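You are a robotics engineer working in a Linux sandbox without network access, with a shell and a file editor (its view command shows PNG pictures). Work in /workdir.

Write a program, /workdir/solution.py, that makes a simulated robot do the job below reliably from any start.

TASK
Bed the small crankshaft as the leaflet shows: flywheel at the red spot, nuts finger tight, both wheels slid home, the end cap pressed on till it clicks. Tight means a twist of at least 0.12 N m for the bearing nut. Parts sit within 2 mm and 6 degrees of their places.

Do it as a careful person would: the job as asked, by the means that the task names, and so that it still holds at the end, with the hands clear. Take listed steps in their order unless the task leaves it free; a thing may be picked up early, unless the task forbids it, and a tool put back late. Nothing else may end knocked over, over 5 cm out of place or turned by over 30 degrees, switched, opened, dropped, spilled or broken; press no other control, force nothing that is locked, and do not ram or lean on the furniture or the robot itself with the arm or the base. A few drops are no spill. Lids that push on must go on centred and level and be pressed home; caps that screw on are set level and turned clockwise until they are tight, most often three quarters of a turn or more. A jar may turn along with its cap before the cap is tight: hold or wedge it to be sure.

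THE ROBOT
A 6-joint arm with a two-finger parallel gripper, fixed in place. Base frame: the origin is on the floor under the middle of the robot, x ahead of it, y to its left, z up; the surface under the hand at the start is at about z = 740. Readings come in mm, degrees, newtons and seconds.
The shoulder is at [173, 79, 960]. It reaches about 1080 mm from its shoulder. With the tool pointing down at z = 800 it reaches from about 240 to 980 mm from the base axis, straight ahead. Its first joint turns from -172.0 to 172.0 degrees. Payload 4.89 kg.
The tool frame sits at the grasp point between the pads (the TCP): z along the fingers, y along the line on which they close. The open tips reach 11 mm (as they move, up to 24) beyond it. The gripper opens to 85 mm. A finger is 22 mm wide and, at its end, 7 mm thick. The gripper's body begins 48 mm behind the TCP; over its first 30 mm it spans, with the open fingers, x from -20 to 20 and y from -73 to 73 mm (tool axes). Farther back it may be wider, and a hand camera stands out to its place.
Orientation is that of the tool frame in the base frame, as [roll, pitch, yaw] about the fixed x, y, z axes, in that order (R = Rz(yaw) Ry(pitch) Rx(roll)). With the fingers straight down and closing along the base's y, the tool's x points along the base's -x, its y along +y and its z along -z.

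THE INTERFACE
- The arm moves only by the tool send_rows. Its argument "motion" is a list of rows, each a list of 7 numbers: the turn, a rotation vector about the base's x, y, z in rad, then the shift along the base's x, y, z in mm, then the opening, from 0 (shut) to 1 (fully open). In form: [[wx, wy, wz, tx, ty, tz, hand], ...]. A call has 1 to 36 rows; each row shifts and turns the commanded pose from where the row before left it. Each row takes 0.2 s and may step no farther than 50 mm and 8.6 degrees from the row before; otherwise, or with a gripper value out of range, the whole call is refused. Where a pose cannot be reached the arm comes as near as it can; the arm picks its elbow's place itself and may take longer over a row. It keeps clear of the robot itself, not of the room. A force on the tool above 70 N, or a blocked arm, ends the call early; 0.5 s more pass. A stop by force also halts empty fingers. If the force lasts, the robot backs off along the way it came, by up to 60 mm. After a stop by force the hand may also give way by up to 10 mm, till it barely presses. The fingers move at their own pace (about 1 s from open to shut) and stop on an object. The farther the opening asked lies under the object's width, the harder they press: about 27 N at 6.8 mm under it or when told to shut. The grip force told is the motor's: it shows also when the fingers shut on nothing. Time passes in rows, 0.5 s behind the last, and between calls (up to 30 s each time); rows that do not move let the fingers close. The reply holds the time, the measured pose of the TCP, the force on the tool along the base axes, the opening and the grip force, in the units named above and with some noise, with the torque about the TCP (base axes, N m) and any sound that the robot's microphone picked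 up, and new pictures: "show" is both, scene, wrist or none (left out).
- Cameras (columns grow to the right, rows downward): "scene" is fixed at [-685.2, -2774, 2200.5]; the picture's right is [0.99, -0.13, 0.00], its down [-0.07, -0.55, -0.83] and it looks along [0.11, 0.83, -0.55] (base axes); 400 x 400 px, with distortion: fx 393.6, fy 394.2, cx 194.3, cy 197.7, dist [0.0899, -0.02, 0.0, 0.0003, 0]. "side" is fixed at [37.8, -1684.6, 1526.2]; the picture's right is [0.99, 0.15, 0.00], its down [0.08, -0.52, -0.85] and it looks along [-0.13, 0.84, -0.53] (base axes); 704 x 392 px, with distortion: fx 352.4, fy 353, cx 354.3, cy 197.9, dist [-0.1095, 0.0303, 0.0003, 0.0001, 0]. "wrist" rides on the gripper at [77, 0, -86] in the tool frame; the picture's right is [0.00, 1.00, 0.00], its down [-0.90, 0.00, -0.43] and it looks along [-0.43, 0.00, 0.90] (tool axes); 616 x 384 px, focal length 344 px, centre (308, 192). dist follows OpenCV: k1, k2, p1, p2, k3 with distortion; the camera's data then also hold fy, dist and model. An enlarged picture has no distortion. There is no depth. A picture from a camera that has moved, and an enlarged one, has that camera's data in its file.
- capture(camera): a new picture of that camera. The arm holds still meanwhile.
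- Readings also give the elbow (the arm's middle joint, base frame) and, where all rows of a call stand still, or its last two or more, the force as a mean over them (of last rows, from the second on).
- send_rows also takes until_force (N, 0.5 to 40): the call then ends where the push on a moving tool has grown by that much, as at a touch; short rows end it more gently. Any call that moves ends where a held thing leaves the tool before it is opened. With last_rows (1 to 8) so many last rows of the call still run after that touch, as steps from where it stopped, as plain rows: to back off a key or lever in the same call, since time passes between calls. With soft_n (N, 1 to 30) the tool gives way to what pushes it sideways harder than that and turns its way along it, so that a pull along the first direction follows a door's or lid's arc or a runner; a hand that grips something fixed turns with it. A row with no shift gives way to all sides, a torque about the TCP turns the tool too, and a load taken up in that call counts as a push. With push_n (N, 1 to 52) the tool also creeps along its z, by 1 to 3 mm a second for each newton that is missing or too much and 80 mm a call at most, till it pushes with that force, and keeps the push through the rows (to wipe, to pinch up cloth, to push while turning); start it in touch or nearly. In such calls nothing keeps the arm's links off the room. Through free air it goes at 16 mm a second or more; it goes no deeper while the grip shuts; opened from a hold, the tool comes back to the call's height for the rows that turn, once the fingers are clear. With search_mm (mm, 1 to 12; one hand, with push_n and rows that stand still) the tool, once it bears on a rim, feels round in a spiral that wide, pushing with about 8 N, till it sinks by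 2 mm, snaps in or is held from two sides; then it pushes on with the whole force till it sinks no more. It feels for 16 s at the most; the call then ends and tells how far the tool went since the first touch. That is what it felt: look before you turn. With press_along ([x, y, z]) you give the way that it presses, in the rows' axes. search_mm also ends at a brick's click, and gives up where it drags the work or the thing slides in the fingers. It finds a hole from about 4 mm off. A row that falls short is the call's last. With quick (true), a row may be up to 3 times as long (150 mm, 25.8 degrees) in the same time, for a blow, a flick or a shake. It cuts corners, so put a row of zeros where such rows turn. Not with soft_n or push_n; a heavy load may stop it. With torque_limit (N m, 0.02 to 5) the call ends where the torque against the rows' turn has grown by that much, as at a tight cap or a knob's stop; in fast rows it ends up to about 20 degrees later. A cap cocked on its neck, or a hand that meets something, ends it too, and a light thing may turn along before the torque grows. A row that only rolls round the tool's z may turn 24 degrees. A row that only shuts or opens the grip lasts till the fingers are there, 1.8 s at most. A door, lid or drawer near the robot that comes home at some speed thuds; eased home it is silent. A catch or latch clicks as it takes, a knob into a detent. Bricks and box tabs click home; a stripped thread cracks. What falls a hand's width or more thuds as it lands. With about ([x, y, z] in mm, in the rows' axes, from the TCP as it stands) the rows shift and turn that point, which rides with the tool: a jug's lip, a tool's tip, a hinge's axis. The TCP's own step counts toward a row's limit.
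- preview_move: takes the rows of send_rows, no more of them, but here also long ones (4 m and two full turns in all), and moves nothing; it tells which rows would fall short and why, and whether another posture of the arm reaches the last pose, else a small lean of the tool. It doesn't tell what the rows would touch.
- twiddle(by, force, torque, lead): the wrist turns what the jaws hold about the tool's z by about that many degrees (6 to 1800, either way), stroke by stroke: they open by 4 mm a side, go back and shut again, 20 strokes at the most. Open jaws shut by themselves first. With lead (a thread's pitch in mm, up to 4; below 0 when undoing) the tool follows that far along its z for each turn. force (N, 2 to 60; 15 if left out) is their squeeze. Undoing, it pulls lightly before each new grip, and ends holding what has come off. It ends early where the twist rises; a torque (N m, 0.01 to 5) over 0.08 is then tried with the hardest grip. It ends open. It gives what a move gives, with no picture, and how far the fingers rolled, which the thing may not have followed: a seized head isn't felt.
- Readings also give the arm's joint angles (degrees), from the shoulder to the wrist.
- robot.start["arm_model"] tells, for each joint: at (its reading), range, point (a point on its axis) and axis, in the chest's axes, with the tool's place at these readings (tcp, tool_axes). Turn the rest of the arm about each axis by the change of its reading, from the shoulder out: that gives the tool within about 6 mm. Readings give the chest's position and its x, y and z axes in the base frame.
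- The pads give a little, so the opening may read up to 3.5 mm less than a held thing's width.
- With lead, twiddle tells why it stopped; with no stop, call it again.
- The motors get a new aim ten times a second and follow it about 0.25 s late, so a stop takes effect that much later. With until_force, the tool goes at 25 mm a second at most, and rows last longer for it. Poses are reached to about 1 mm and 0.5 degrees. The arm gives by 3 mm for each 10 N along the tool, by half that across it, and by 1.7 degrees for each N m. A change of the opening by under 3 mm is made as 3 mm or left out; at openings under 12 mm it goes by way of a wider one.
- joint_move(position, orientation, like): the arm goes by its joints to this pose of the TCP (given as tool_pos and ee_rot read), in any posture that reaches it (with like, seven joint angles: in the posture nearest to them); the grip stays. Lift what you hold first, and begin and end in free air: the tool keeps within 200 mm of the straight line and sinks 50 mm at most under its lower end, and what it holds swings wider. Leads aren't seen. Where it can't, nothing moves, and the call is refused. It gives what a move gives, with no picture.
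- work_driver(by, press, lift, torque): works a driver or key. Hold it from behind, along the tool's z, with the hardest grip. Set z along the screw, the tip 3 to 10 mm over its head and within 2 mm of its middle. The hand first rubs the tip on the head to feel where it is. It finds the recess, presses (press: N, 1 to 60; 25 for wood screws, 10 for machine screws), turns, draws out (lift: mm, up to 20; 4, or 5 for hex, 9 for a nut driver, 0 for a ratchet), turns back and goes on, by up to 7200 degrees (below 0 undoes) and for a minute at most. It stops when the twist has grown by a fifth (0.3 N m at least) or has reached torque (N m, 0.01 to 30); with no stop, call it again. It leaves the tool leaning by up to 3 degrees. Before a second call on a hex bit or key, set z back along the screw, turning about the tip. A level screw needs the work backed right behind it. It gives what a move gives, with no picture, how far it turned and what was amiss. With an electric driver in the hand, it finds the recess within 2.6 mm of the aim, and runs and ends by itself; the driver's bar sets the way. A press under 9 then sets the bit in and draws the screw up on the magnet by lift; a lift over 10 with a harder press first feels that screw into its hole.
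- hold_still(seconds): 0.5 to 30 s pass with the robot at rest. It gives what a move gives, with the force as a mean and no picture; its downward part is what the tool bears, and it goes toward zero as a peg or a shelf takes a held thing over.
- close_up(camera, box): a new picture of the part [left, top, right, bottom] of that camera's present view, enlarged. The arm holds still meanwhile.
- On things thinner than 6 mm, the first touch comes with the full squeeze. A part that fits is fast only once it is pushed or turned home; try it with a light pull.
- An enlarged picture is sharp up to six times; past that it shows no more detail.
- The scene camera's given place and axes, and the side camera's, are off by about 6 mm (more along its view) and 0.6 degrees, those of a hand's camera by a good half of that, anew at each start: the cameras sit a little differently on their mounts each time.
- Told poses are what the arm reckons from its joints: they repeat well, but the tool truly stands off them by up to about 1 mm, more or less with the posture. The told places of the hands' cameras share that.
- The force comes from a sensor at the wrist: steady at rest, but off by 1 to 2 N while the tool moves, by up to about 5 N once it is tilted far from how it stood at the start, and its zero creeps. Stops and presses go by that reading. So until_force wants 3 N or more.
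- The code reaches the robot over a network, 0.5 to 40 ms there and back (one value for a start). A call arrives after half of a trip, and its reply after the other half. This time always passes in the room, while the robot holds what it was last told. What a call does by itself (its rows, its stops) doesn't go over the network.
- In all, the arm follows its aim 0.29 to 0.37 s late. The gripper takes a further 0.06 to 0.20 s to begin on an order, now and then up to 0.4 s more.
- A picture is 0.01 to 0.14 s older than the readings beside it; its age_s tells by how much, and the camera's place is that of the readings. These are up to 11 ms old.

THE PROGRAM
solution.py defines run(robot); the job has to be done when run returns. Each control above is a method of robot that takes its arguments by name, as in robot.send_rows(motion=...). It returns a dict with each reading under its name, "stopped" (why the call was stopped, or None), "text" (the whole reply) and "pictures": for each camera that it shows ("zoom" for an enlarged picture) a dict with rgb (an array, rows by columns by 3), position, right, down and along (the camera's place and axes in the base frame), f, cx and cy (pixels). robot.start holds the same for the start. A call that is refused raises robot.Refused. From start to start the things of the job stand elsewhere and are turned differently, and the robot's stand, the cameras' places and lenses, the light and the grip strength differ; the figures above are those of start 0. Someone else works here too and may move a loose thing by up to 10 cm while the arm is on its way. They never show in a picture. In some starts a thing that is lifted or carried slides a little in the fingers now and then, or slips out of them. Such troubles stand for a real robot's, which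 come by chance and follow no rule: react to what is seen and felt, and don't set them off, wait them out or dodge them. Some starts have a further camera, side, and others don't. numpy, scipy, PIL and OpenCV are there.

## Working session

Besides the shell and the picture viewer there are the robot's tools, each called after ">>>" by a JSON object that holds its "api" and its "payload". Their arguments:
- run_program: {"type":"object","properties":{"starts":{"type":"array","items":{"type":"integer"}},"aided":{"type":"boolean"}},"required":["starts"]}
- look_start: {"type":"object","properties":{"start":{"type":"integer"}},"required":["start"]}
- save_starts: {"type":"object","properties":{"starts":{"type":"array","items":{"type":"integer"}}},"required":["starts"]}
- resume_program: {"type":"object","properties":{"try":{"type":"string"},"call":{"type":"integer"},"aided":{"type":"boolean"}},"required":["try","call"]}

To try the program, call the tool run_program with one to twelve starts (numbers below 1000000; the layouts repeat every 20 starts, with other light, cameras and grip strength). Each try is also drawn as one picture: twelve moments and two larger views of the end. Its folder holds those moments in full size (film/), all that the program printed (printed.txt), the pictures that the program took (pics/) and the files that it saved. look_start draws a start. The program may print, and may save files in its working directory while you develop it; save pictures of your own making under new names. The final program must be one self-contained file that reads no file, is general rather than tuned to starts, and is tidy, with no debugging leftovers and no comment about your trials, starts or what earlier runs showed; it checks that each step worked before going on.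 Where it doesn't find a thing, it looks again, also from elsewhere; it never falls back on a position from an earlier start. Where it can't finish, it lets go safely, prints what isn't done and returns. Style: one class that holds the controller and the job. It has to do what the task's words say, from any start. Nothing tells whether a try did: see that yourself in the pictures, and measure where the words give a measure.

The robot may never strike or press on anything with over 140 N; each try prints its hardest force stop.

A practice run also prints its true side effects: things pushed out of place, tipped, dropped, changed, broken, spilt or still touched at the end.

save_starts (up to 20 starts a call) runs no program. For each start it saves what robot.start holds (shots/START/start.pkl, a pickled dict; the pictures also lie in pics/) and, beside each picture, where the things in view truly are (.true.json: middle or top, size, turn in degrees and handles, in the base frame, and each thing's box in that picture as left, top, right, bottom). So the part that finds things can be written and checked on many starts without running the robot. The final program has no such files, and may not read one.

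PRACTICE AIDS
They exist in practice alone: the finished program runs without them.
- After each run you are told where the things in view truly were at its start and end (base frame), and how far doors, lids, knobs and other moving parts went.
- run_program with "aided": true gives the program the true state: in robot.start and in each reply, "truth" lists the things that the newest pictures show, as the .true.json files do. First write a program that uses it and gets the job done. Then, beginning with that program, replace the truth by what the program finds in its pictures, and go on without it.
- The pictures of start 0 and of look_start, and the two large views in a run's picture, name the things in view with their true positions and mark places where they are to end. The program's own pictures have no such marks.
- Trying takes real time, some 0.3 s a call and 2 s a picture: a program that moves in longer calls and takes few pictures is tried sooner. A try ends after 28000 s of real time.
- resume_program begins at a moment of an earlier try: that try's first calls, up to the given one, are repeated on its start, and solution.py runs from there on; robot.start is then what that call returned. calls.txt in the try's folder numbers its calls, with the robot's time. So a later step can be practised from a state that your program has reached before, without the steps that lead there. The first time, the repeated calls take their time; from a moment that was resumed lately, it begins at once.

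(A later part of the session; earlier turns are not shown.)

```bash
cd /workdir; ls; ls dev runs; cat dev/lib.py; cat dev/fit.py
```

```text
dev
pics
runs
shots
solution.py
start0
dev:
a.png
all0.png
all1.png
b.png
c.png
d.png
fit.py
lib.py
mont.py
p1.pkl
t1.py
t2.py
t3.py
t4.py

runs:
002_start1
003_start1
004_start1
005_start1
006_start1
007_start1
008_start1
009_start1
010_start1
011_start1
012_start1
013_start0
013_start10
013_start2
013_start3
013_start4
013_start5
013_start6
013_start7
013_start8
013_start9
import numpy as np, json, pickle
from scipy.spatial.transform import Rotation as Rot
from PIL import Image
def Rdown(yaw=0.0, pitch=0.0):
    return Rot.from_euler('z',yaw,degrees=True).as_matrix()@Rot.from_euler('y',pitch,degrees=True).as_matrix()@np.diag([-1.,1,-1])
def tip(w): return 24.1-57.15*(1-np.sqrt(1-((w/2-5.3)/57.15)**2))
class X:
    def __init__(s,robot):
        s.r=robot; s.last=robot.start; s.hand=1.0 if robot.start['gripper_force']<5 else 0; s.sync()
        if s.hand: s.hand=min(1,s.last['width']/85)
    def sync(s): s.p,s.R=s.pose()
    def pose(s):
        return np.array(s.last['tool_pos'],float), Rot.from_euler('xyz',s.last['ee_rot'],degrees=True).as_matrix()
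    def log(s,tag):
        s.last={k:v for k,v in s.last.items() if not k.startswith("stopped in")}
        r=s.last; print(tag,r['clock'],r['tool_pos'],r['ee_rot'],'F',r['ft_force'],'T',r['wrist_torque'],'w',r['width'],r['gripper_force'],(r['stopped'] or '')[:60],{k:v for k,v in r.items() if k not in('clock','tool_pos','ee_rot','ft_force','wrist_torque','width','gripper_force','stopped','text','truth','pictures','joint angles','elbow','chest position','chest axes',"joints allow a turn about the tool's z of")})
    def go(s,p,R=None,step=40,tag=None,still=0,**kw):
        if R is None: R=s.R
        d=np.array(p,float)-s.p; w=Rot.from_matrix(R@s.R.T).as_rotvec()
        n=int(max(1,np.ceil(np.linalg.norm(d)/step),np.ceil(np.degrees(np.linalg.norm(w))/8)))
        s.last=s.r.send_rows(motion=[[*(w/n),*(d/n),s.hand]]*n+[[0]*6+[s.hand]]*still,**kw)
        s.p,s.R=np.array(p,float),R
        if s.last['stopped'] or 'push_n' in kw or 'soft_n' in kw: s.sync()
        if tag or s.last['stopped']: s.log(tag)
        return s.last
    def rel(s,d,**kw): return s.go(s.p+d,**kw)
    def grip(s,w):
        s.hand=w/85; s.last=s.r.send_rows(motion=[[0]*6+[s.hand]]); s.log(f'grip{w}')
    def shot(s,name,box=None):
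        r=s.r.capture(camera='wrist') if box is None else s.r.close_up(camera='wrist',box=box)
        p=list(r['pictures'].values())[0]
        Image.fromarray(p['rgb']).save(name+'.png')
        r['tool']=s.last
        pickle.dump(r,open(name+'.pkl','wb'))
        return r
    def hand_shot(s,name): return s.shot(name,[188,150,428,300])
    def look(s,target,dist,yaw=0,pitch=0):
        R=Rdown(yaw,pitch)
        cam=np.array(target)-dist*(R@np.array([-.43,0,.9029]))
        return s.go(cam-R@np.array([77,0,-86.]),R,still=2)
    def over(s,p,R,z=900):
        s.go([*s.p[:2],max(z,s.p[2])]); s.go([p[0],p[1],z],R)
    def pick(s,xy,yaw,w,h,name,pitch=0):
        s.hand=(w+12)/85; s.over(xy,Rdown(yaw,pitch)); s.go([*xy,740+h+tip(w)+20]); s.go([*xy,740+h+tip(w)],step=5,until_force=6,tag='down')
        s.grip(0); s.go([*xy,900],still=3,tag='lifted'); s.hand_shot(name)
def wrap(a,m=180): return (a+m/2)%m-m/2
import numpy as np, pickle, cv2
from scipy.spatial.transform import Rotation as Rot
from scipy.optimize import least_squares
def load(f):
    r=pickle.load(open(f,'rb')); p=list(r['pictures'].values())[0]
    return View(p)
class View:
    def __init__(s,p):
        s.rgb=p['rgb']; s.p0=np.array(p['position'],float)
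        s.R0=Rot.from_matrix(np.array([p['right'],p['down'],p['along']]).T).as_matrix()
        s.f,s.c=p['f'],np.array([p['cx'],p['cy']]); s.set(np.zeros(6))
        s.img=cv2.GaussianBlur(s.rgb.astype(np.float32),(0,0),0.7)
    def set(s,d):
        s.p=s.p0+s.R0@d[:3]; s.R=s.R0@Rot.from_rotvec(np.radians(d[3:6])).as_matrix(); s.k=1+(d[6] if len(d)>6 else 0)
    def proj(s,P):
        q=(np.asarray(P,float)-s.p)@s.R
        return s.k*s.f*q[...,:2]/q[...,2:]+s.c
    def ray(s,uv):
        uv=np.asarray(uv,float); d=np.concatenate([(uv-s.c)/s.f/s.k,np.ones(uv.shape[:-1]+(1,))],-1)@s.R.T
        return d
    def plane(s,uv,val,ax=2):
        d=s.ray(uv); return s.p+d*((val-s.p[ax])/d[...,ax:ax+1])
def tri(views,uvs):
    A=np.zeros((3,3));b=np.zeros(3)
    for v,uv in zip(views,uvs):
        d=v.ray(uv); d/=np.linalg.norm(d); M=np.eye(3)-np.outer(d,d); A+=M; b+=M@v.p
    return np.linalg.solve(A,b)
def ortho(v,origin,e1,e2,w,h,res=10):
    a,b=np.meshgrid(np.arange(-w/2,w/2,1/res),np.arange(-h/2,h/2,1/res))
    P=np.array(origin)+a[...,None]*np.array(e1)+b[...,None]*np.array(e2)
    uv=v.proj(P).astype(np.float32)
    return cv2.remap(v.rgb,uv[...,0],uv[...,1],cv2.INTER_CUBIC)

def seg(a,b,n=8,m=0.12):
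    a=np.array(a,float);b=np.array(b,float); t=np.linspace(m,1-m,n)[:,None]
    return np.hstack([a+(b-a)*t,np.tile((b-a)/np.linalg.norm(b-a),(n,1))])
def poly(pts,n=8,closed=True,m=.12):
    k=len(pts); return np.vstack([seg(pts[i],pts[(i+1)%k],n,m) for i in range(k if closed else k-1)])
def circ(c,r,ax=2,n=24,a0=0,a1=360):
    a=np.radians(np.linspace(a0,a1,n,endpoint=False)+(a1-a0)/n/2); i,j={2:(0,1),1:(0,2),0:(1,2)}[ax]
    P=np.zeros((n,6)); P[:,:3]=c; P[:,i]+=r*np.cos(a); P[:,j]+=r*np.sin(a); P[:,3+i]=-np.sin(a); P[:,3+j]=np.cos(a); return P
def sil(a,b,r,eye,n=6):
    a=np.array(a,float);b=np.array(b,float);u=(b-a)/np.linalg.norm(b-a)
    e=eye-a; e=e-u*(e@u); D=np.linalg.norm(e); e/=D; s=np.cross(u,e); c=r/D
    return np.vstack([seg(a+o,b+o,n) for o in (r*(c*e+k*np.sqrt(1-c*c)*s) for k in(-1,1))])
def hidden(P,eye,boxes):
    d=eye-P; d[np.abs(d)<1e-9]=1e-9; h=np.zeros(len(P),bool)
    for lo,hi in boxes:
        t1=(np.array(lo)-P)/d;t2=(np.array(hi)-P)/d
        tn=np.minimum(t1,t2).max(1);tf=np.maximum(t1,t2).min(1)
        h|=(tf>np.maximum(tn,0))&(tn<1)
    return h
def search(v,uv,nrm,rng):
    s=np.arange(-rng-1,rng+1.01,.5); t=np.stack([-nrm[:,1],nrm[:,0]],1)
    prof=0
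    for k in(-1.5,0,1.5):
        g=(uv[:,None]+nrm[:,None]*s[None,:,None]+k*t[:,None]).astype(np.float32)
        prof=prof+cv2.remap(v.img,g[...,0],g[...,1],cv2.INTER_LINEAR,borderMode=cv2.BORDER_REPLICATE)/3
    G=np.linalg.norm(prof[:,2:]-prof[:,:-2],axis=2); s=s[1:-1]
    Gw=G*np.exp(-.5*(s/rng)**2)
    k=np.clip(Gw.argmax(1),1,len(s)-2); i=np.arange(len(uv))
    a,b,c=G[i,k-1],G[i,k],G[i,k+1]
    off=s[k]+.5*np.clip(.5*(a-c)/np.minimum(a-2*b+c,-1e-6),-1,1)
    return off,b*(b>=a)*(b>=c)
def gfit(views,model,par,free,rngs=(8,5,3,2,2),verbose=True,draw=None,thr=6):
    """model(par,eye)->(samples,boxes) in model frame; par has x,y,z,yaw,c0..c6"""
    par=dict(par)
    def pj(par,v,vis=False):
        v.set(np.array([par.get(f'c{i}',0) for i in range(7)]))
        R=Rot.from_euler('xyz',[par.get('roll',0),par.get('pitch',0),par['yaw']],degrees=True).as_matrix(); o=np.array([par['x'],par['y'],par['z']])
        eye=(v.p-o)@R; S,bx=model(par,eye)
        P=S[:,:3]@R.T+o; uv=v.proj(P)
        if not vis: return uv
        t=v.proj(P+.1*S[:,3:]@R.T)-uv; L=np.linalg.norm(t,axis=1,keepdims=True); t/=L
        ok=~hidden(S[:,:3],eye,bx)&(uv>3).all(1)&(uv<[612,380]).all(1)&(L[:,0]>.3*np.median(L))
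        return uv,np.stack([-t[:,1],t[:,0]],1),ok
    for rng in rngs:
        obs=[]
        for v in views:
            uv,n,ok=pj(par,v,True); off,g=search(v,uv,n,rng); ok&=g>thr
            obs.append((v,ok,n[ok],(uv+n*off[:,None])[ok]))
        def res(x):
            p=dict(par); p.update(zip(free,x))
            return np.concatenate([((pj(p,v)[ok]-m)*n).sum(1) for v,ok,n,m in obs])
        r=least_squares(res,[par.get(k,0) for k in free],loss='cauchy',f_scale=max(.5,rng/5),x_scale='jac',max_nfev=15)
        par.update(zip(free,r.x))
    if verbose: print('n',len(r.fun),'mad',np.median(np.abs(r.fun)).round(2),{k:round(float(par[k]),2 if k!='c6' else 4) for k in free})
    if draw:
        ims=[]
        for v in views:
            uv,n,ok=pj(par,v,True); im=cv2.resize(v.rgb,None,fx=1,fy=1).copy()
            for p in uv[ok]: cv2.circle(im,tuple((p*16).astype(int)),12,(0,0,255),-1,cv2.LINE_AA,4)
            ims.append(im)
        while len(ims)%3: ims.append(ims[0]*0)
        cv2.imwrite(draw,np.vstack([np.hstack(ims[i:i+3]) for i in range(0,len(ims),3)])[...,::-1])
    return par
```

```bash
cd /workdir; cat dev/t2.py; cat dev/t3.py; cat dev/mont.py; cat solution.py | tail -80; ls runs/013_start0
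```

```text
import sys; sys.path.insert(0,'dev')
from fit import *
V=[load(f'runs/005_start1/base{i}.pkl') for i in range(10)]
def model(p,eye):
    S=[];B=[]
    for sy in(-1,1):
        y0,y1=sy*(p['py']-p['pt']),sy*(p['py']+p['pt'])
        for sx in(-1,1):
            x0,x1=sx*p['si'],sx*p['so']
            S.append(poly([(x0,y0,p['pz']),(x1,y0,p['pz']),(x1,y1,p['pz']),(x0,y1,p['pz'])],6))
            S.append(sil((sx*p['sx'],sy*p['py'],p['pz']+8),(sx*p['sx'],sy*p['py'],p['sz']-2),p['sr'],eye,4))
            B.append((np.minimum([x0,y0,0],[x1,y1,p['pz']])+.6,np.maximum([x0,y0,0],[x1,y1,p['pz']])-.6))
            B.append(([sx*p['sx']-2.5,sy*p['py']-2.5,p['pz']],[sx*p['sx']+2.5,sy*p['py']+2.5,p['sz']]))
            c=np.array([sx*p['sx'],sy*p['py'],p['sz']]); a=np.degrees(np.arctan2(*(c-eye)[[1,0]]))
            S.append(circ(c,p['sr2'],2,6,a-60,a+60))
        B.append(([-36,min(y0,y1)+.6,0],[36,max(y0,y1)-.6,p['fz']-.6]))
        for y in (y0,y1): S.append(seg((-12,y,p['fz']),(12,y,p['fz']),5))
    S.append(poly([(a*p['bw'],b*p['bl'],p['bz']) for a,b in((-1,-1),(1,-1),(1,1),(-1,1))],20,m=.03))
    S.append(circ((p['rx'],p['ry'],p['bz']),p['rr']))
    B.append(([-47,-74,0],[47,74,19]))
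    return np.vstack(S),B
p=dict(x=660,y=-140,z=740,yaw=0,py=50,pt=11.3,si=14,so=38,pz=92,sx=28,sz=109,sr=4,sr2=3.5,fz=56,bw=55,bl=122,bz=10,rx=-38,ry=-100,rr=12)
cam=[f'c{i}' for i in range(6)]
p=gfit(V,model,p,['x','y','yaw','pz','bz']+cam,rngs=(8,6,4))
p=gfit(V,model,p,[k for k in p if k!='z'],rngs=(5,4,3,2,2))
p=gfit(V,model,p,[k for k in p if k!='z']+['c6'],rngs=(2,2),draw='dev/a.png')
pickle.dump(p,open('dev/p1.pkl','wb'))
for v in V: gfit([v],model,p,['x','y','z','yaw'],rngs=(2,2))
exec(open('dev/t2.py').read().split("p=gfit")[0])
p=gfit(V,model,p,['x','y','yaw','pz','bz']+cam,rngs=(8,6,4))
p=gfit(V,model,p,[k for k in p if k not in('z','py')],rngs=(5,4,3,2,2))
pickle.dump(p,open('dev/p1.pkl','wb'))
C={k:p[k] for k in cam}
L=lambda n,idx:[load(f'runs/005_start1/{n}{i}.pkl') for i in idx]
# keep
def keep(p,eye):
    h=p['h']
    S=[circ((s*p['hx'],0,h),p['hr']) for s in(-1,1)]+[circ((0,0,h),p['mr'])]
    S+=[seg((-30,s*p['w'],h),(30,s*p['w'],h),16) for s in(-1,1)]+[seg((s*p['l'],-4,h),(s*p['l'],4,h),5) for s in(-1,1)]
    return np.vstack(S),[]
q=dict(x=844,y=26,z=740,yaw=65,h=10,hx=27,hr=5,mr=4,w=11,l=39,**C)
q=gfit(L('keep',range(3)),keep,q,['x','y','yaw','h'],rngs=(10,6,4))
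q=gfit(L('keep',range(3)),keep,q,['x','y','yaw','h','hx','hr','mr','w','l'],rngs=(4,3,3))
def hb(p,eye):
    h=p['h'];a,b,c,d=p['a'],p['b'],p['c'],p['d']
    pts=[(-a,-b),(-a,b),(-c,b),(-c,d),(c,d),(c,b),(a,b),(a,-b),(c,-b),(c,-d),(-c,-d),(-c,-b)]
    return np.vstack([seg((*pts[i],h),(*pts[(i+1)%12],h),12 if i%3==0 else 2,.25 if i%3 else .1) for i in range(12)]),[]
q=dict(x=698,y=44,z=740,yaw=-99,h=18,a=14,b=16.5,c=11.5,d=13,**C)
q=gfit(L('hbd',range(3)),hb,q,['x','y','yaw','h'],rngs=(10,6,4))
q=gfit(L('hbd',range(3)),hb,q,['x','y','yaw','h','a','b','c','d'],rngs=(4,3,3),draw='dev/a.png')
from PIL import Image,ImageDraw
def grid(v,o,e1,e2,w,h,res,name):
    v.set(np.array([p[k] for k in cam]))
    im=Image.fromarray(ortho(v,o,e1,e2,w,h,res)); d=ImageDraw.Draw(im)
    for a in range(-int(w/2)//5*5,int(w/2)+1,5):
        X=(a+w/2)*res; d.line([(X,0),(X,10)],fill='cyan'); d.line([(X,h*res/2-4),(X,h*res/2+4)],fill='blue')
        if a%10==0:d.text((X-8,12),str(a),fill='cyan')
    for a in range(-int(h/2)//5*5,int(h/2)+1,5):
        X=(a+h/2)*res; d.line([(0,X),(10,X)],fill='cyan'); d.line([(w*res/2-4,X),(w*res/2+4,X)],fill='blue');d.text((12,X-5),str(a),fill='cyan')
    return im
ims=[grid(L('crank',[0])[0],(780,-140,785),(0,1,0),(1,0,0),220,60,8,''),
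grid(L('fly',[0])[0],(665,-364,801),(1,0,0),(0,1,0),220,60,8,'')]
W=Image.new('RGB',(1760,480*3))
for i,im in enumerate(ims): W.paste(im,(0,480*i))
s=np.sin(np.radians(45.5));c=np.cos(np.radians(45.5))
W.paste(grid(L('cap',[1])[0],(795,-352,784),(0,1,0),(c,0,s),50,48,10,''),(0,960))
W.paste(grid(L('pin',[1])[0],(790,185,784),(0,1,0),(c,0,s),50,48,10,''),(520,960))
W.paste(grid(L('oil',[1])[0],(552,23,754),(0,1,0),(0,0,1),50,48,10,''),(1040,960))
W.save('dev/b.png')
V=L('crank',range(4))
for v in V: v.set(np.array([p[k] for k in cam]))
print(tri([V[0],V[1],V[2]],[(63,191),(685-616,204),(1428-1232,8)]))
print(tri([V[0],V[1],V[3]],[(550,194),(1162-616,206),(418,394-384)]))
print(tri([V[0],V[1]],[(314,182),(931-616,163)]))
print(tri([V[0],V[1]],[(178,142),(792-616,172)]),tri([V[0],V[1]],[(450,143),(1072-616,172)]))
V=L('fly',range(4))
for v in V: v.set(np.array([p[k] for k in cam]))
print(tri(V[:2],[(1032-616,497-384),(1649-1232,545-384)]),tri(V[:2],[(962-616,646-384),(1573-1232,642-384)]))
V=L('cap',range(4))
for v in V: v.set(np.array([p[k] for k in cam]))
print(tri(V[1:3],[(368,1280-1152),(1082-616,1392-1152)]),tri(V[1:3],[(495,1478-1152),(862-616,1530-1152)]))
V=L('pin',range(4))
for v in V: v.set(np.array([p[k] for k in cam]))
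print(tri(V[1:3],[(80,135),(988-616,33)]),tri(V[1:3],[(236,330),(750-616,204)]))
import sys
from PIL import Image, ImageDraw
def mont(files,out,cols=3,scale=1.0):
    ims=[Image.open(f).convert('RGB') for f in files]
    w,h=int(ims[0].width*scale),int(ims[0].height*scale)
    rows=(len(ims)+cols-1)//cols
    W=Image.new('RGB',(w*cols,h*rows))
    for i,(f,im) in enumerate(zip(files,ims)):
        im=im.resize((w,h),Image.LANCZOS); ImageDraw.Draw(im).text((3,3),f.split('/')[-1],fill=(0,255,255))
        W.paste(im,(w*(i%cols),h*(i//cols)))
    W.save(out)
if __name__=='__main__':
    mont(sys.argv[4:],sys.argv[1],int(sys.argv[2]),float(sys.argv[3]))
import numpy as np, json, pickle
from scipy.spatial.transform import Rotation as Rot
from PIL import Image
def Rdown(yaw=0.0, pitch=0.0):
    return Rot.from_euler('z',yaw,degrees=True).as_matrix()@Rot.from_euler('y',pitch,degrees=True).as_matrix()@np.diag([-1.,1,-1])
def tip(w): return 24.1-57.15*(1-np.sqrt(1-((w/2-5.3)/57.15)**2))
class X:
    def __init__(s,robot):
        s.r=robot; s.last=robot.start; s.hand=1.0 if robot.start['gripper_force']<5 else 0; s.sync()
        if s.hand: s.hand=min(1,s.last['width']/85)
    def sync(s): s.p,s.R=s.pose()
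    def pose(s):
        return np.array(s.last['tool_pos'],float), Rot.from_euler('xyz',s.last['ee_rot'],degrees=True).as_matrix()
    def log(s,tag):
        s.last={k:v for k,v in s.last.items() if not k.startswith("stopped in")}
        r=s.last; print(tag,r['clock'],r['tool_pos'],r['ee_rot'],'F',r['ft_force'],'T',r['wrist_torque'],'w',r['width'],r['gripper_force'],(r['stopped'] or '')[:60],{k:v for k,v in r.items() if k not in('clock','tool_pos','ee_rot','ft_force','wrist_torque','width','gripper_force','stopped','text','truth','pictures','joint angles','elbow','chest position','chest axes',"joints allow a turn about the tool's z of")})
    def go(s,p,R=None,step=40,tag=None,still=0,**kw):
        if R is None: R=s.R
        d=np.array(p,float)-s.p; w=Rot.from_matrix(R@s.R.T).as_rotvec()
        n=int(max(1,np.ceil(np.linalg.norm(d)/step),np.ceil(np.degrees(np.linalg.norm(w))/8)))
        s.last=s.r.send_rows(motion=[[*(w/n),*(d/n),s.hand]]*n+[[0]*6+[s.hand]]*still,**kw)
        s.p,s.R=np.array(p,float),R
        if s.last['stopped'] or 'push_n' in kw or 'soft_n' in kw: s.sync()
        if tag or s.last['stopped']: s.log(tag)
        return s.last
    def rel(s,d,**kw): return s.go(s.p+d,**kw)
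    def grip(s,w):
        s.hand=w/85; s.last=s.r.send_rows(motion=[[0]*6+[s.hand]]); s.log(f'grip{w}')
    def shot(s,name,box=None):
        r=s.r.capture(camera='wrist') if box is None else s.r.close_up(camera='wrist',box=box)
        p=list(r['pictures'].values())[0]
        Image.fromarray(p['rgb']).save(name+'.png')
        r['tool']=s.last
        pickle.dump(r,open(name+'.pkl','wb'))
        return r
    def hand_shot(s,name): return s.shot(name,[188,150,428,300])
    def look(s,target,dist,yaw=0,pitch=0):
        R=Rdown(yaw,pitch)
        cam=np.array(target)-dist*(R@np.array([-.43,0,.9029]))
        return s.go(cam-R@np.array([77,0,-86.]),R,still=2)
    def over(s,p,R,z=900):
        s.go([*s.p[:2],max(z,s.p[2])]); s.go([p[0],p[1],z],R)
    def pick(s,xy,yaw,w,h,name,pitch=0):
        s.hand=(w+12)/85; s.over(xy,Rdown(yaw,pitch)); s.go([*xy,740+h+tip(w)+20]); s.go([*xy,740+h+tip(w)],step=5,until_force=6,tag='down')
        s.grip(0); s.go([*xy,900],still=3,tag='lifted'); s.hand_shot(name)
def wrap(a,m=180): return (a+m/2)%m-m/2
def run(robot):
    x=X(robot); seen={}
    def shot(n,box=None):
        r=x.shot(n,box)
        for t in r['truth']: seen[(t['name'],tuple(t['centre']))]=t
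    x.go([*x.p[:2],1150])
    for i,az in enumerate((-45,-10,25)):
        a=np.radians(az); x.go([500*np.cos(a),500*np.sin(a),1200],Rdown(az),still=2); shot(f'ov{i}')
    g=lambda n:[np.array(t['centre']) for t in seen.values() if t['name']==n][0]
    d=g('small crankshaft')-g('flywheel'); yaw=np.degrees(np.arctan2(d[1],d[0])-np.arctan2(221,115))
    K=Rot.from_euler('z',yaw,degrees=True).as_matrix(); B=g('flywheel')-K@[5,-224,61]; print('kit',B.round(1),round(yaw,1))
    for i,(y,pitch,dist,z) in enumerate([(0,0,330,2),(90,0,250,1.5),(-90,0,250,1.5),(0,-25,280,1.7),(0,10,190,1.2)]):
        x.look(B+[0,0,75],dist,yaw+y,pitch); shot(f'cal{i}',[308-308/z,192-192/z-20,308+308/z,192+192/z-20])
    i=0
    for X_,Ys in ((-260,(300,-100)),(-60,(-150,100,350)),(130,(350,100,-150))):
        for Y in Ys:
            c=B+K@[X_,Y,380]; R=Rdown(yaw); x.go(c-R@[77,0,-86],R,still=2); shot(f'sv{i}'); i+=1
    for t in list(seen.values()):
        if t['name'] in('leaflet','double gear'): continue
        P=np.array(t['centre']); az=np.degrees(np.arctan2(P[1],P[0])); R=Rdown(az); big=t['name'] in('small crankshaft','flywheel')
        c=P+R@[35,0,0]; c[2]=740+(300 if big else 240)
        x.go([*x.p[:2],max(x.p[2],890)]); x.go(c-R@[77,0,-86],R,still=2); shot(f'cl{i}',[128,0,488,224]); i+=1
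    pickle.dump((B,yaw,list(seen.values())),open('truth.pkl','wb'))
cal0.pkl
cal0.png
cal1.pkl
cal1.png
cal2.pkl
cal2.png
cal3.pkl
cal3.png
cal4.pkl
cal4.png
calls.txt
cl10.pkl
cl10.png
cl11.pkl
cl11.png
cl12.pkl
cl12.png
cl13.pkl
cl13.png
cl14.pkl
cl14.png
cl15.pkl
cl15.png
cl16.pkl
cl16.png
cl17.pkl
cl17.png
cl18.pkl
cl18.png
cl19.pkl
cl19.png
cl20.pkl
cl20.png
cl21.pkl
cl21.png
cl22.pkl
cl22.png
cl23.pkl
cl23.png
cl8.pkl
cl8.png
cl9.pkl
cl9.png
film
film.png
ov0.pkl
ov0.png
ov1.pkl
ov1.png
ov2.pkl
ov2.png
pics
printed.txt
solution.py
sv0.pkl
sv0.png
sv1.pkl
sv1.png
sv2.pkl
sv2.png
sv3.pkl
sv3.png
sv4.pkl
sv4.png
sv5.pkl
sv5.png
sv6.pkl
sv6.png
sv7.pkl
sv7.png
truth.pkl
```

```bash
cd /workdir; python dev/mont.py dev/a.png 3 1.0 runs/013_start0/ov?.png runs/013_start0/cal?.png runs/013_start0/sv?.png; python dev/mont.py dev/b.png 4 0.8 $(ls runs/013_start0/cl*.png | sort -V)
```

```text
(no output)
```

View /workdir/dev/a.png

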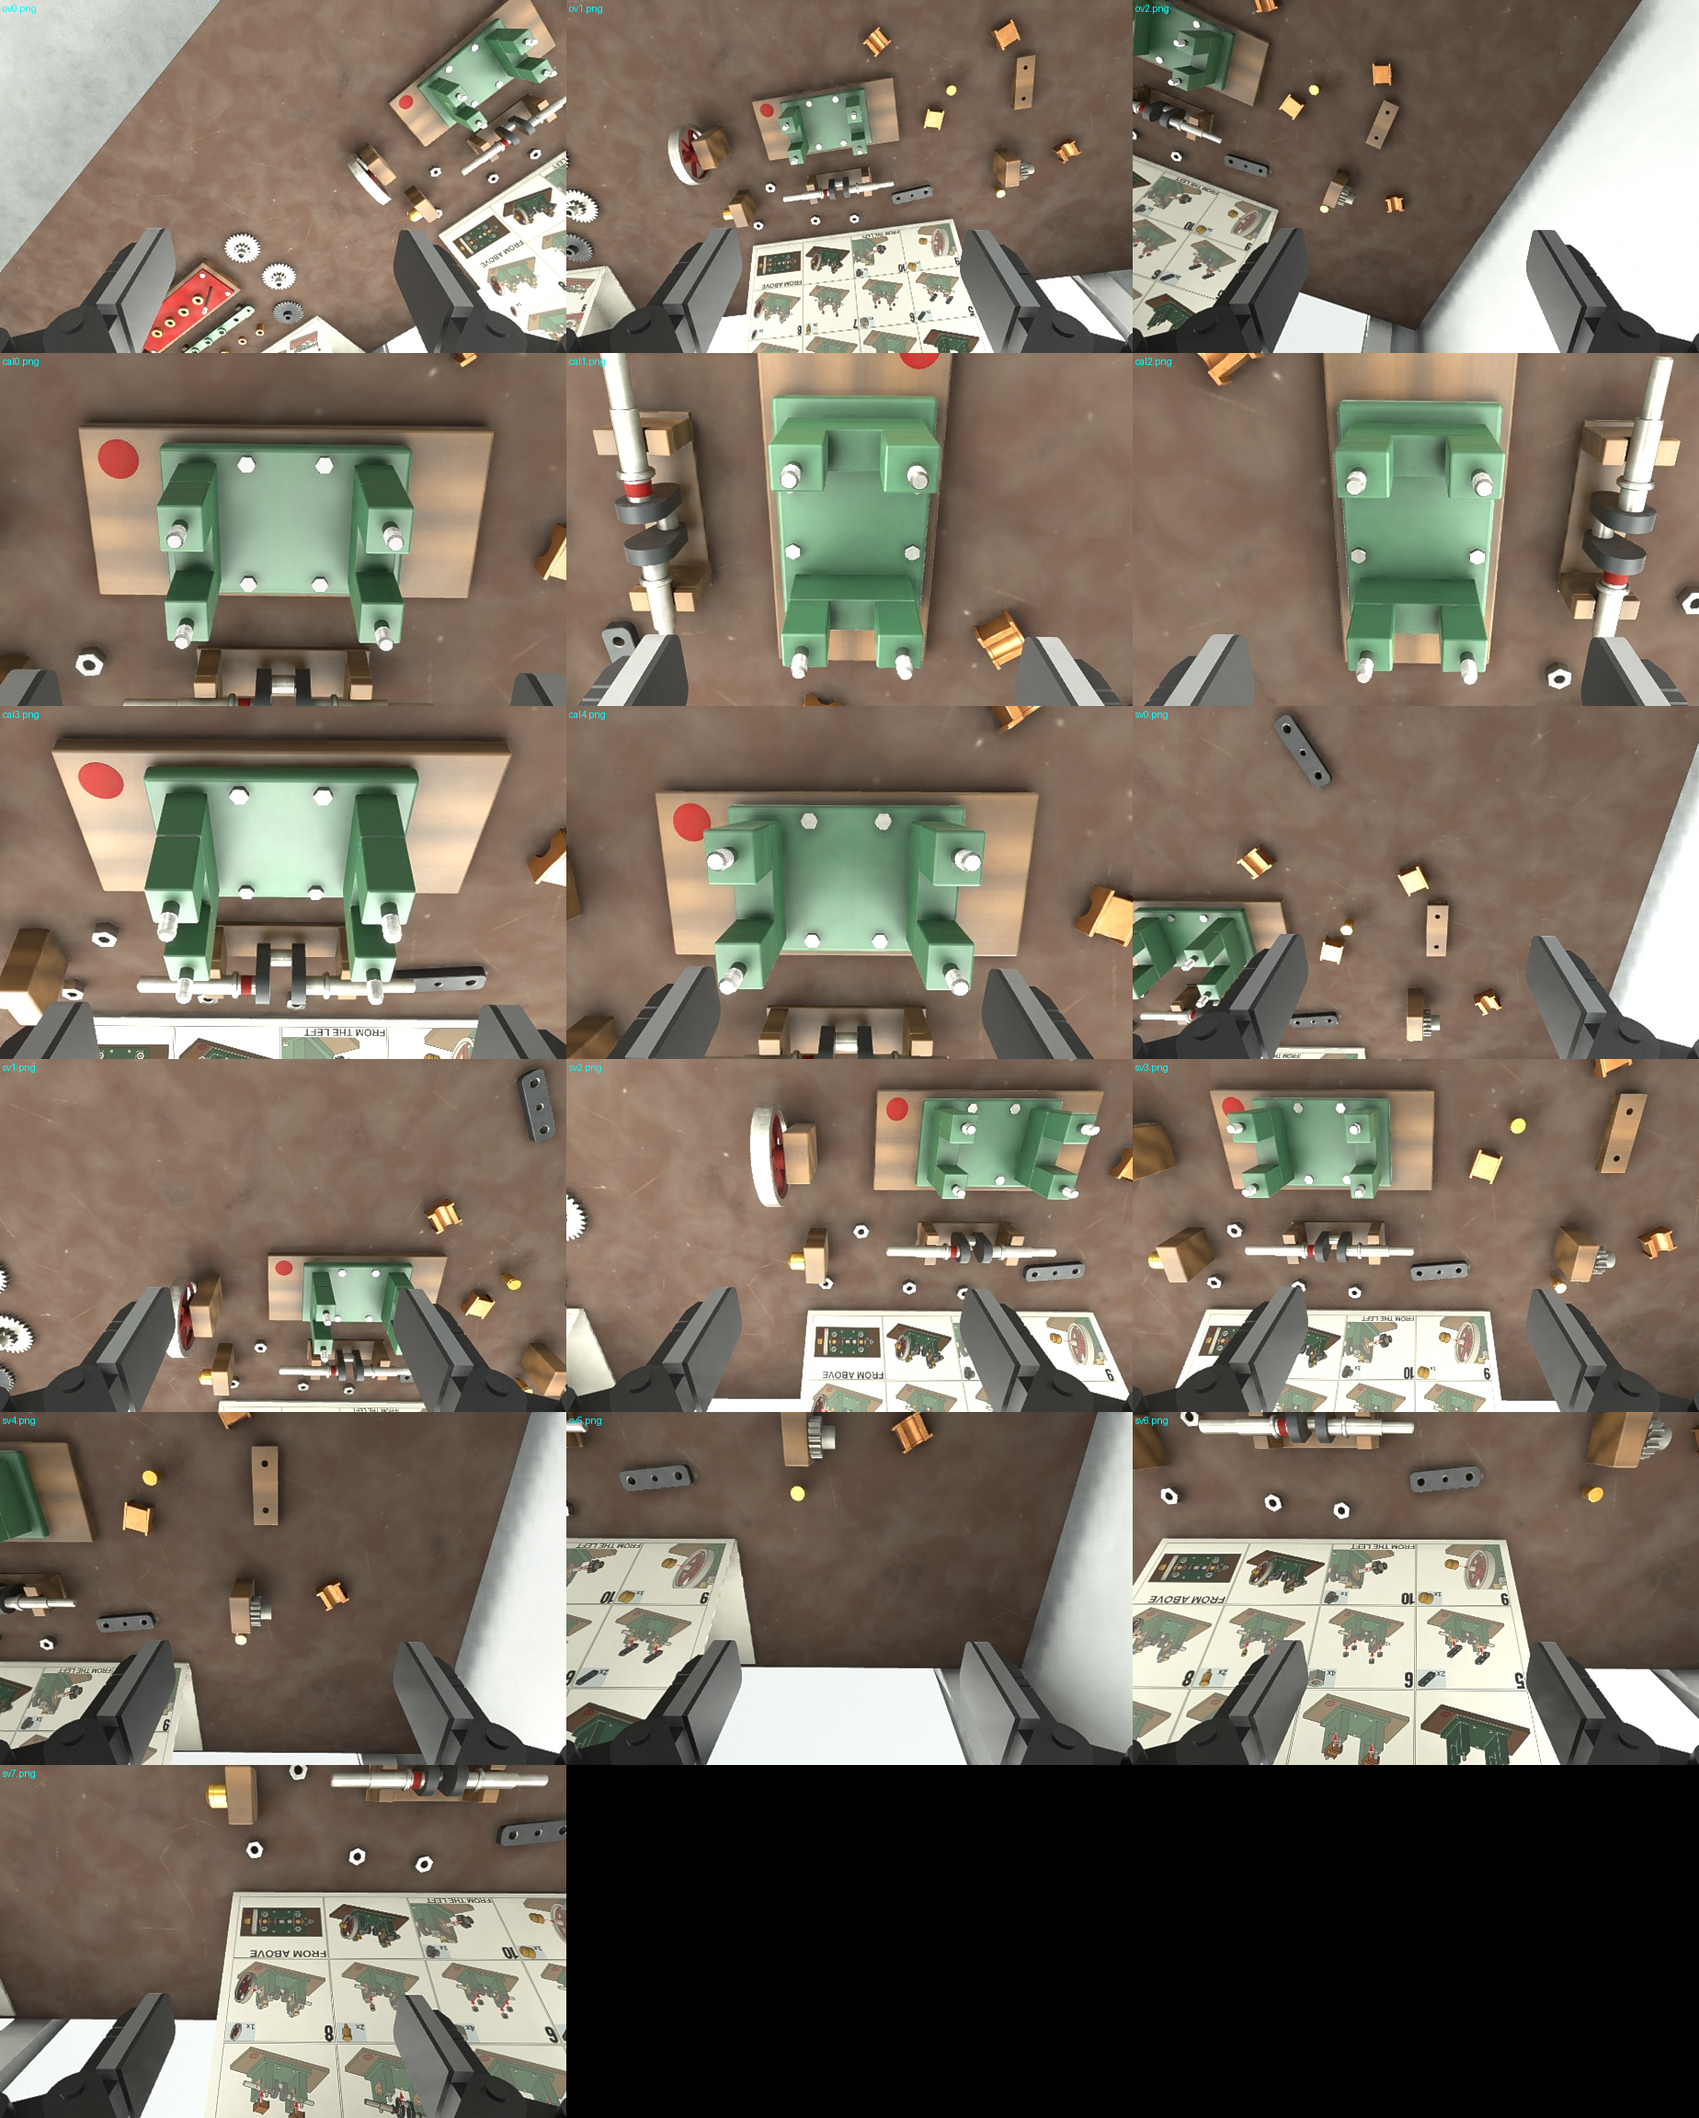

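View /workdir/dev/b.png

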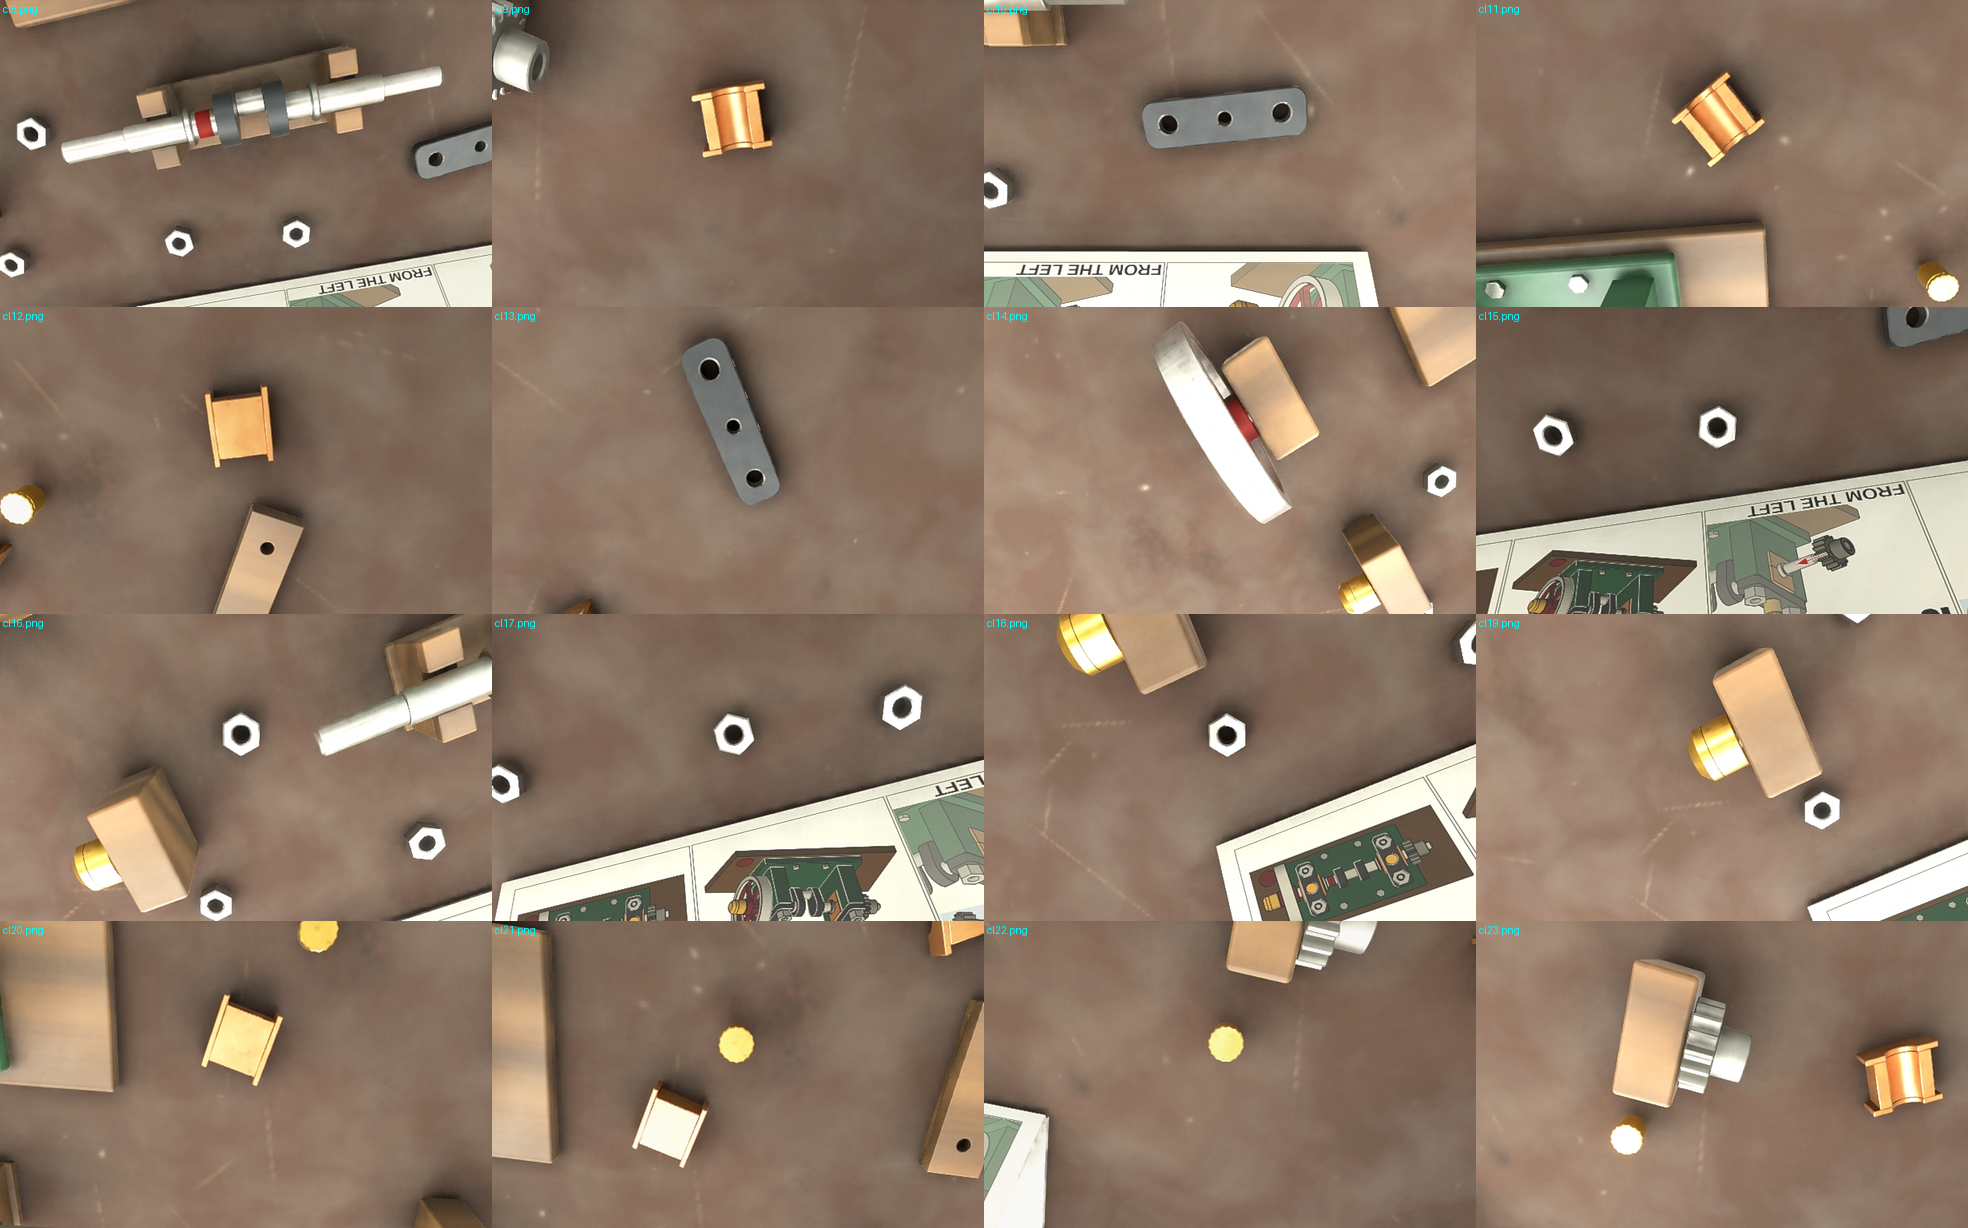

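```bash
cd /workdir; python dev/mont.py dev/a.png 3 1.0 runs/013_start{2,3,4,5,6}/ov?.png; python dev/mont.py dev/b.png 3 1.0 runs/013_start{7,8,9,10}/ov?.png
```

```text
(no output)
```

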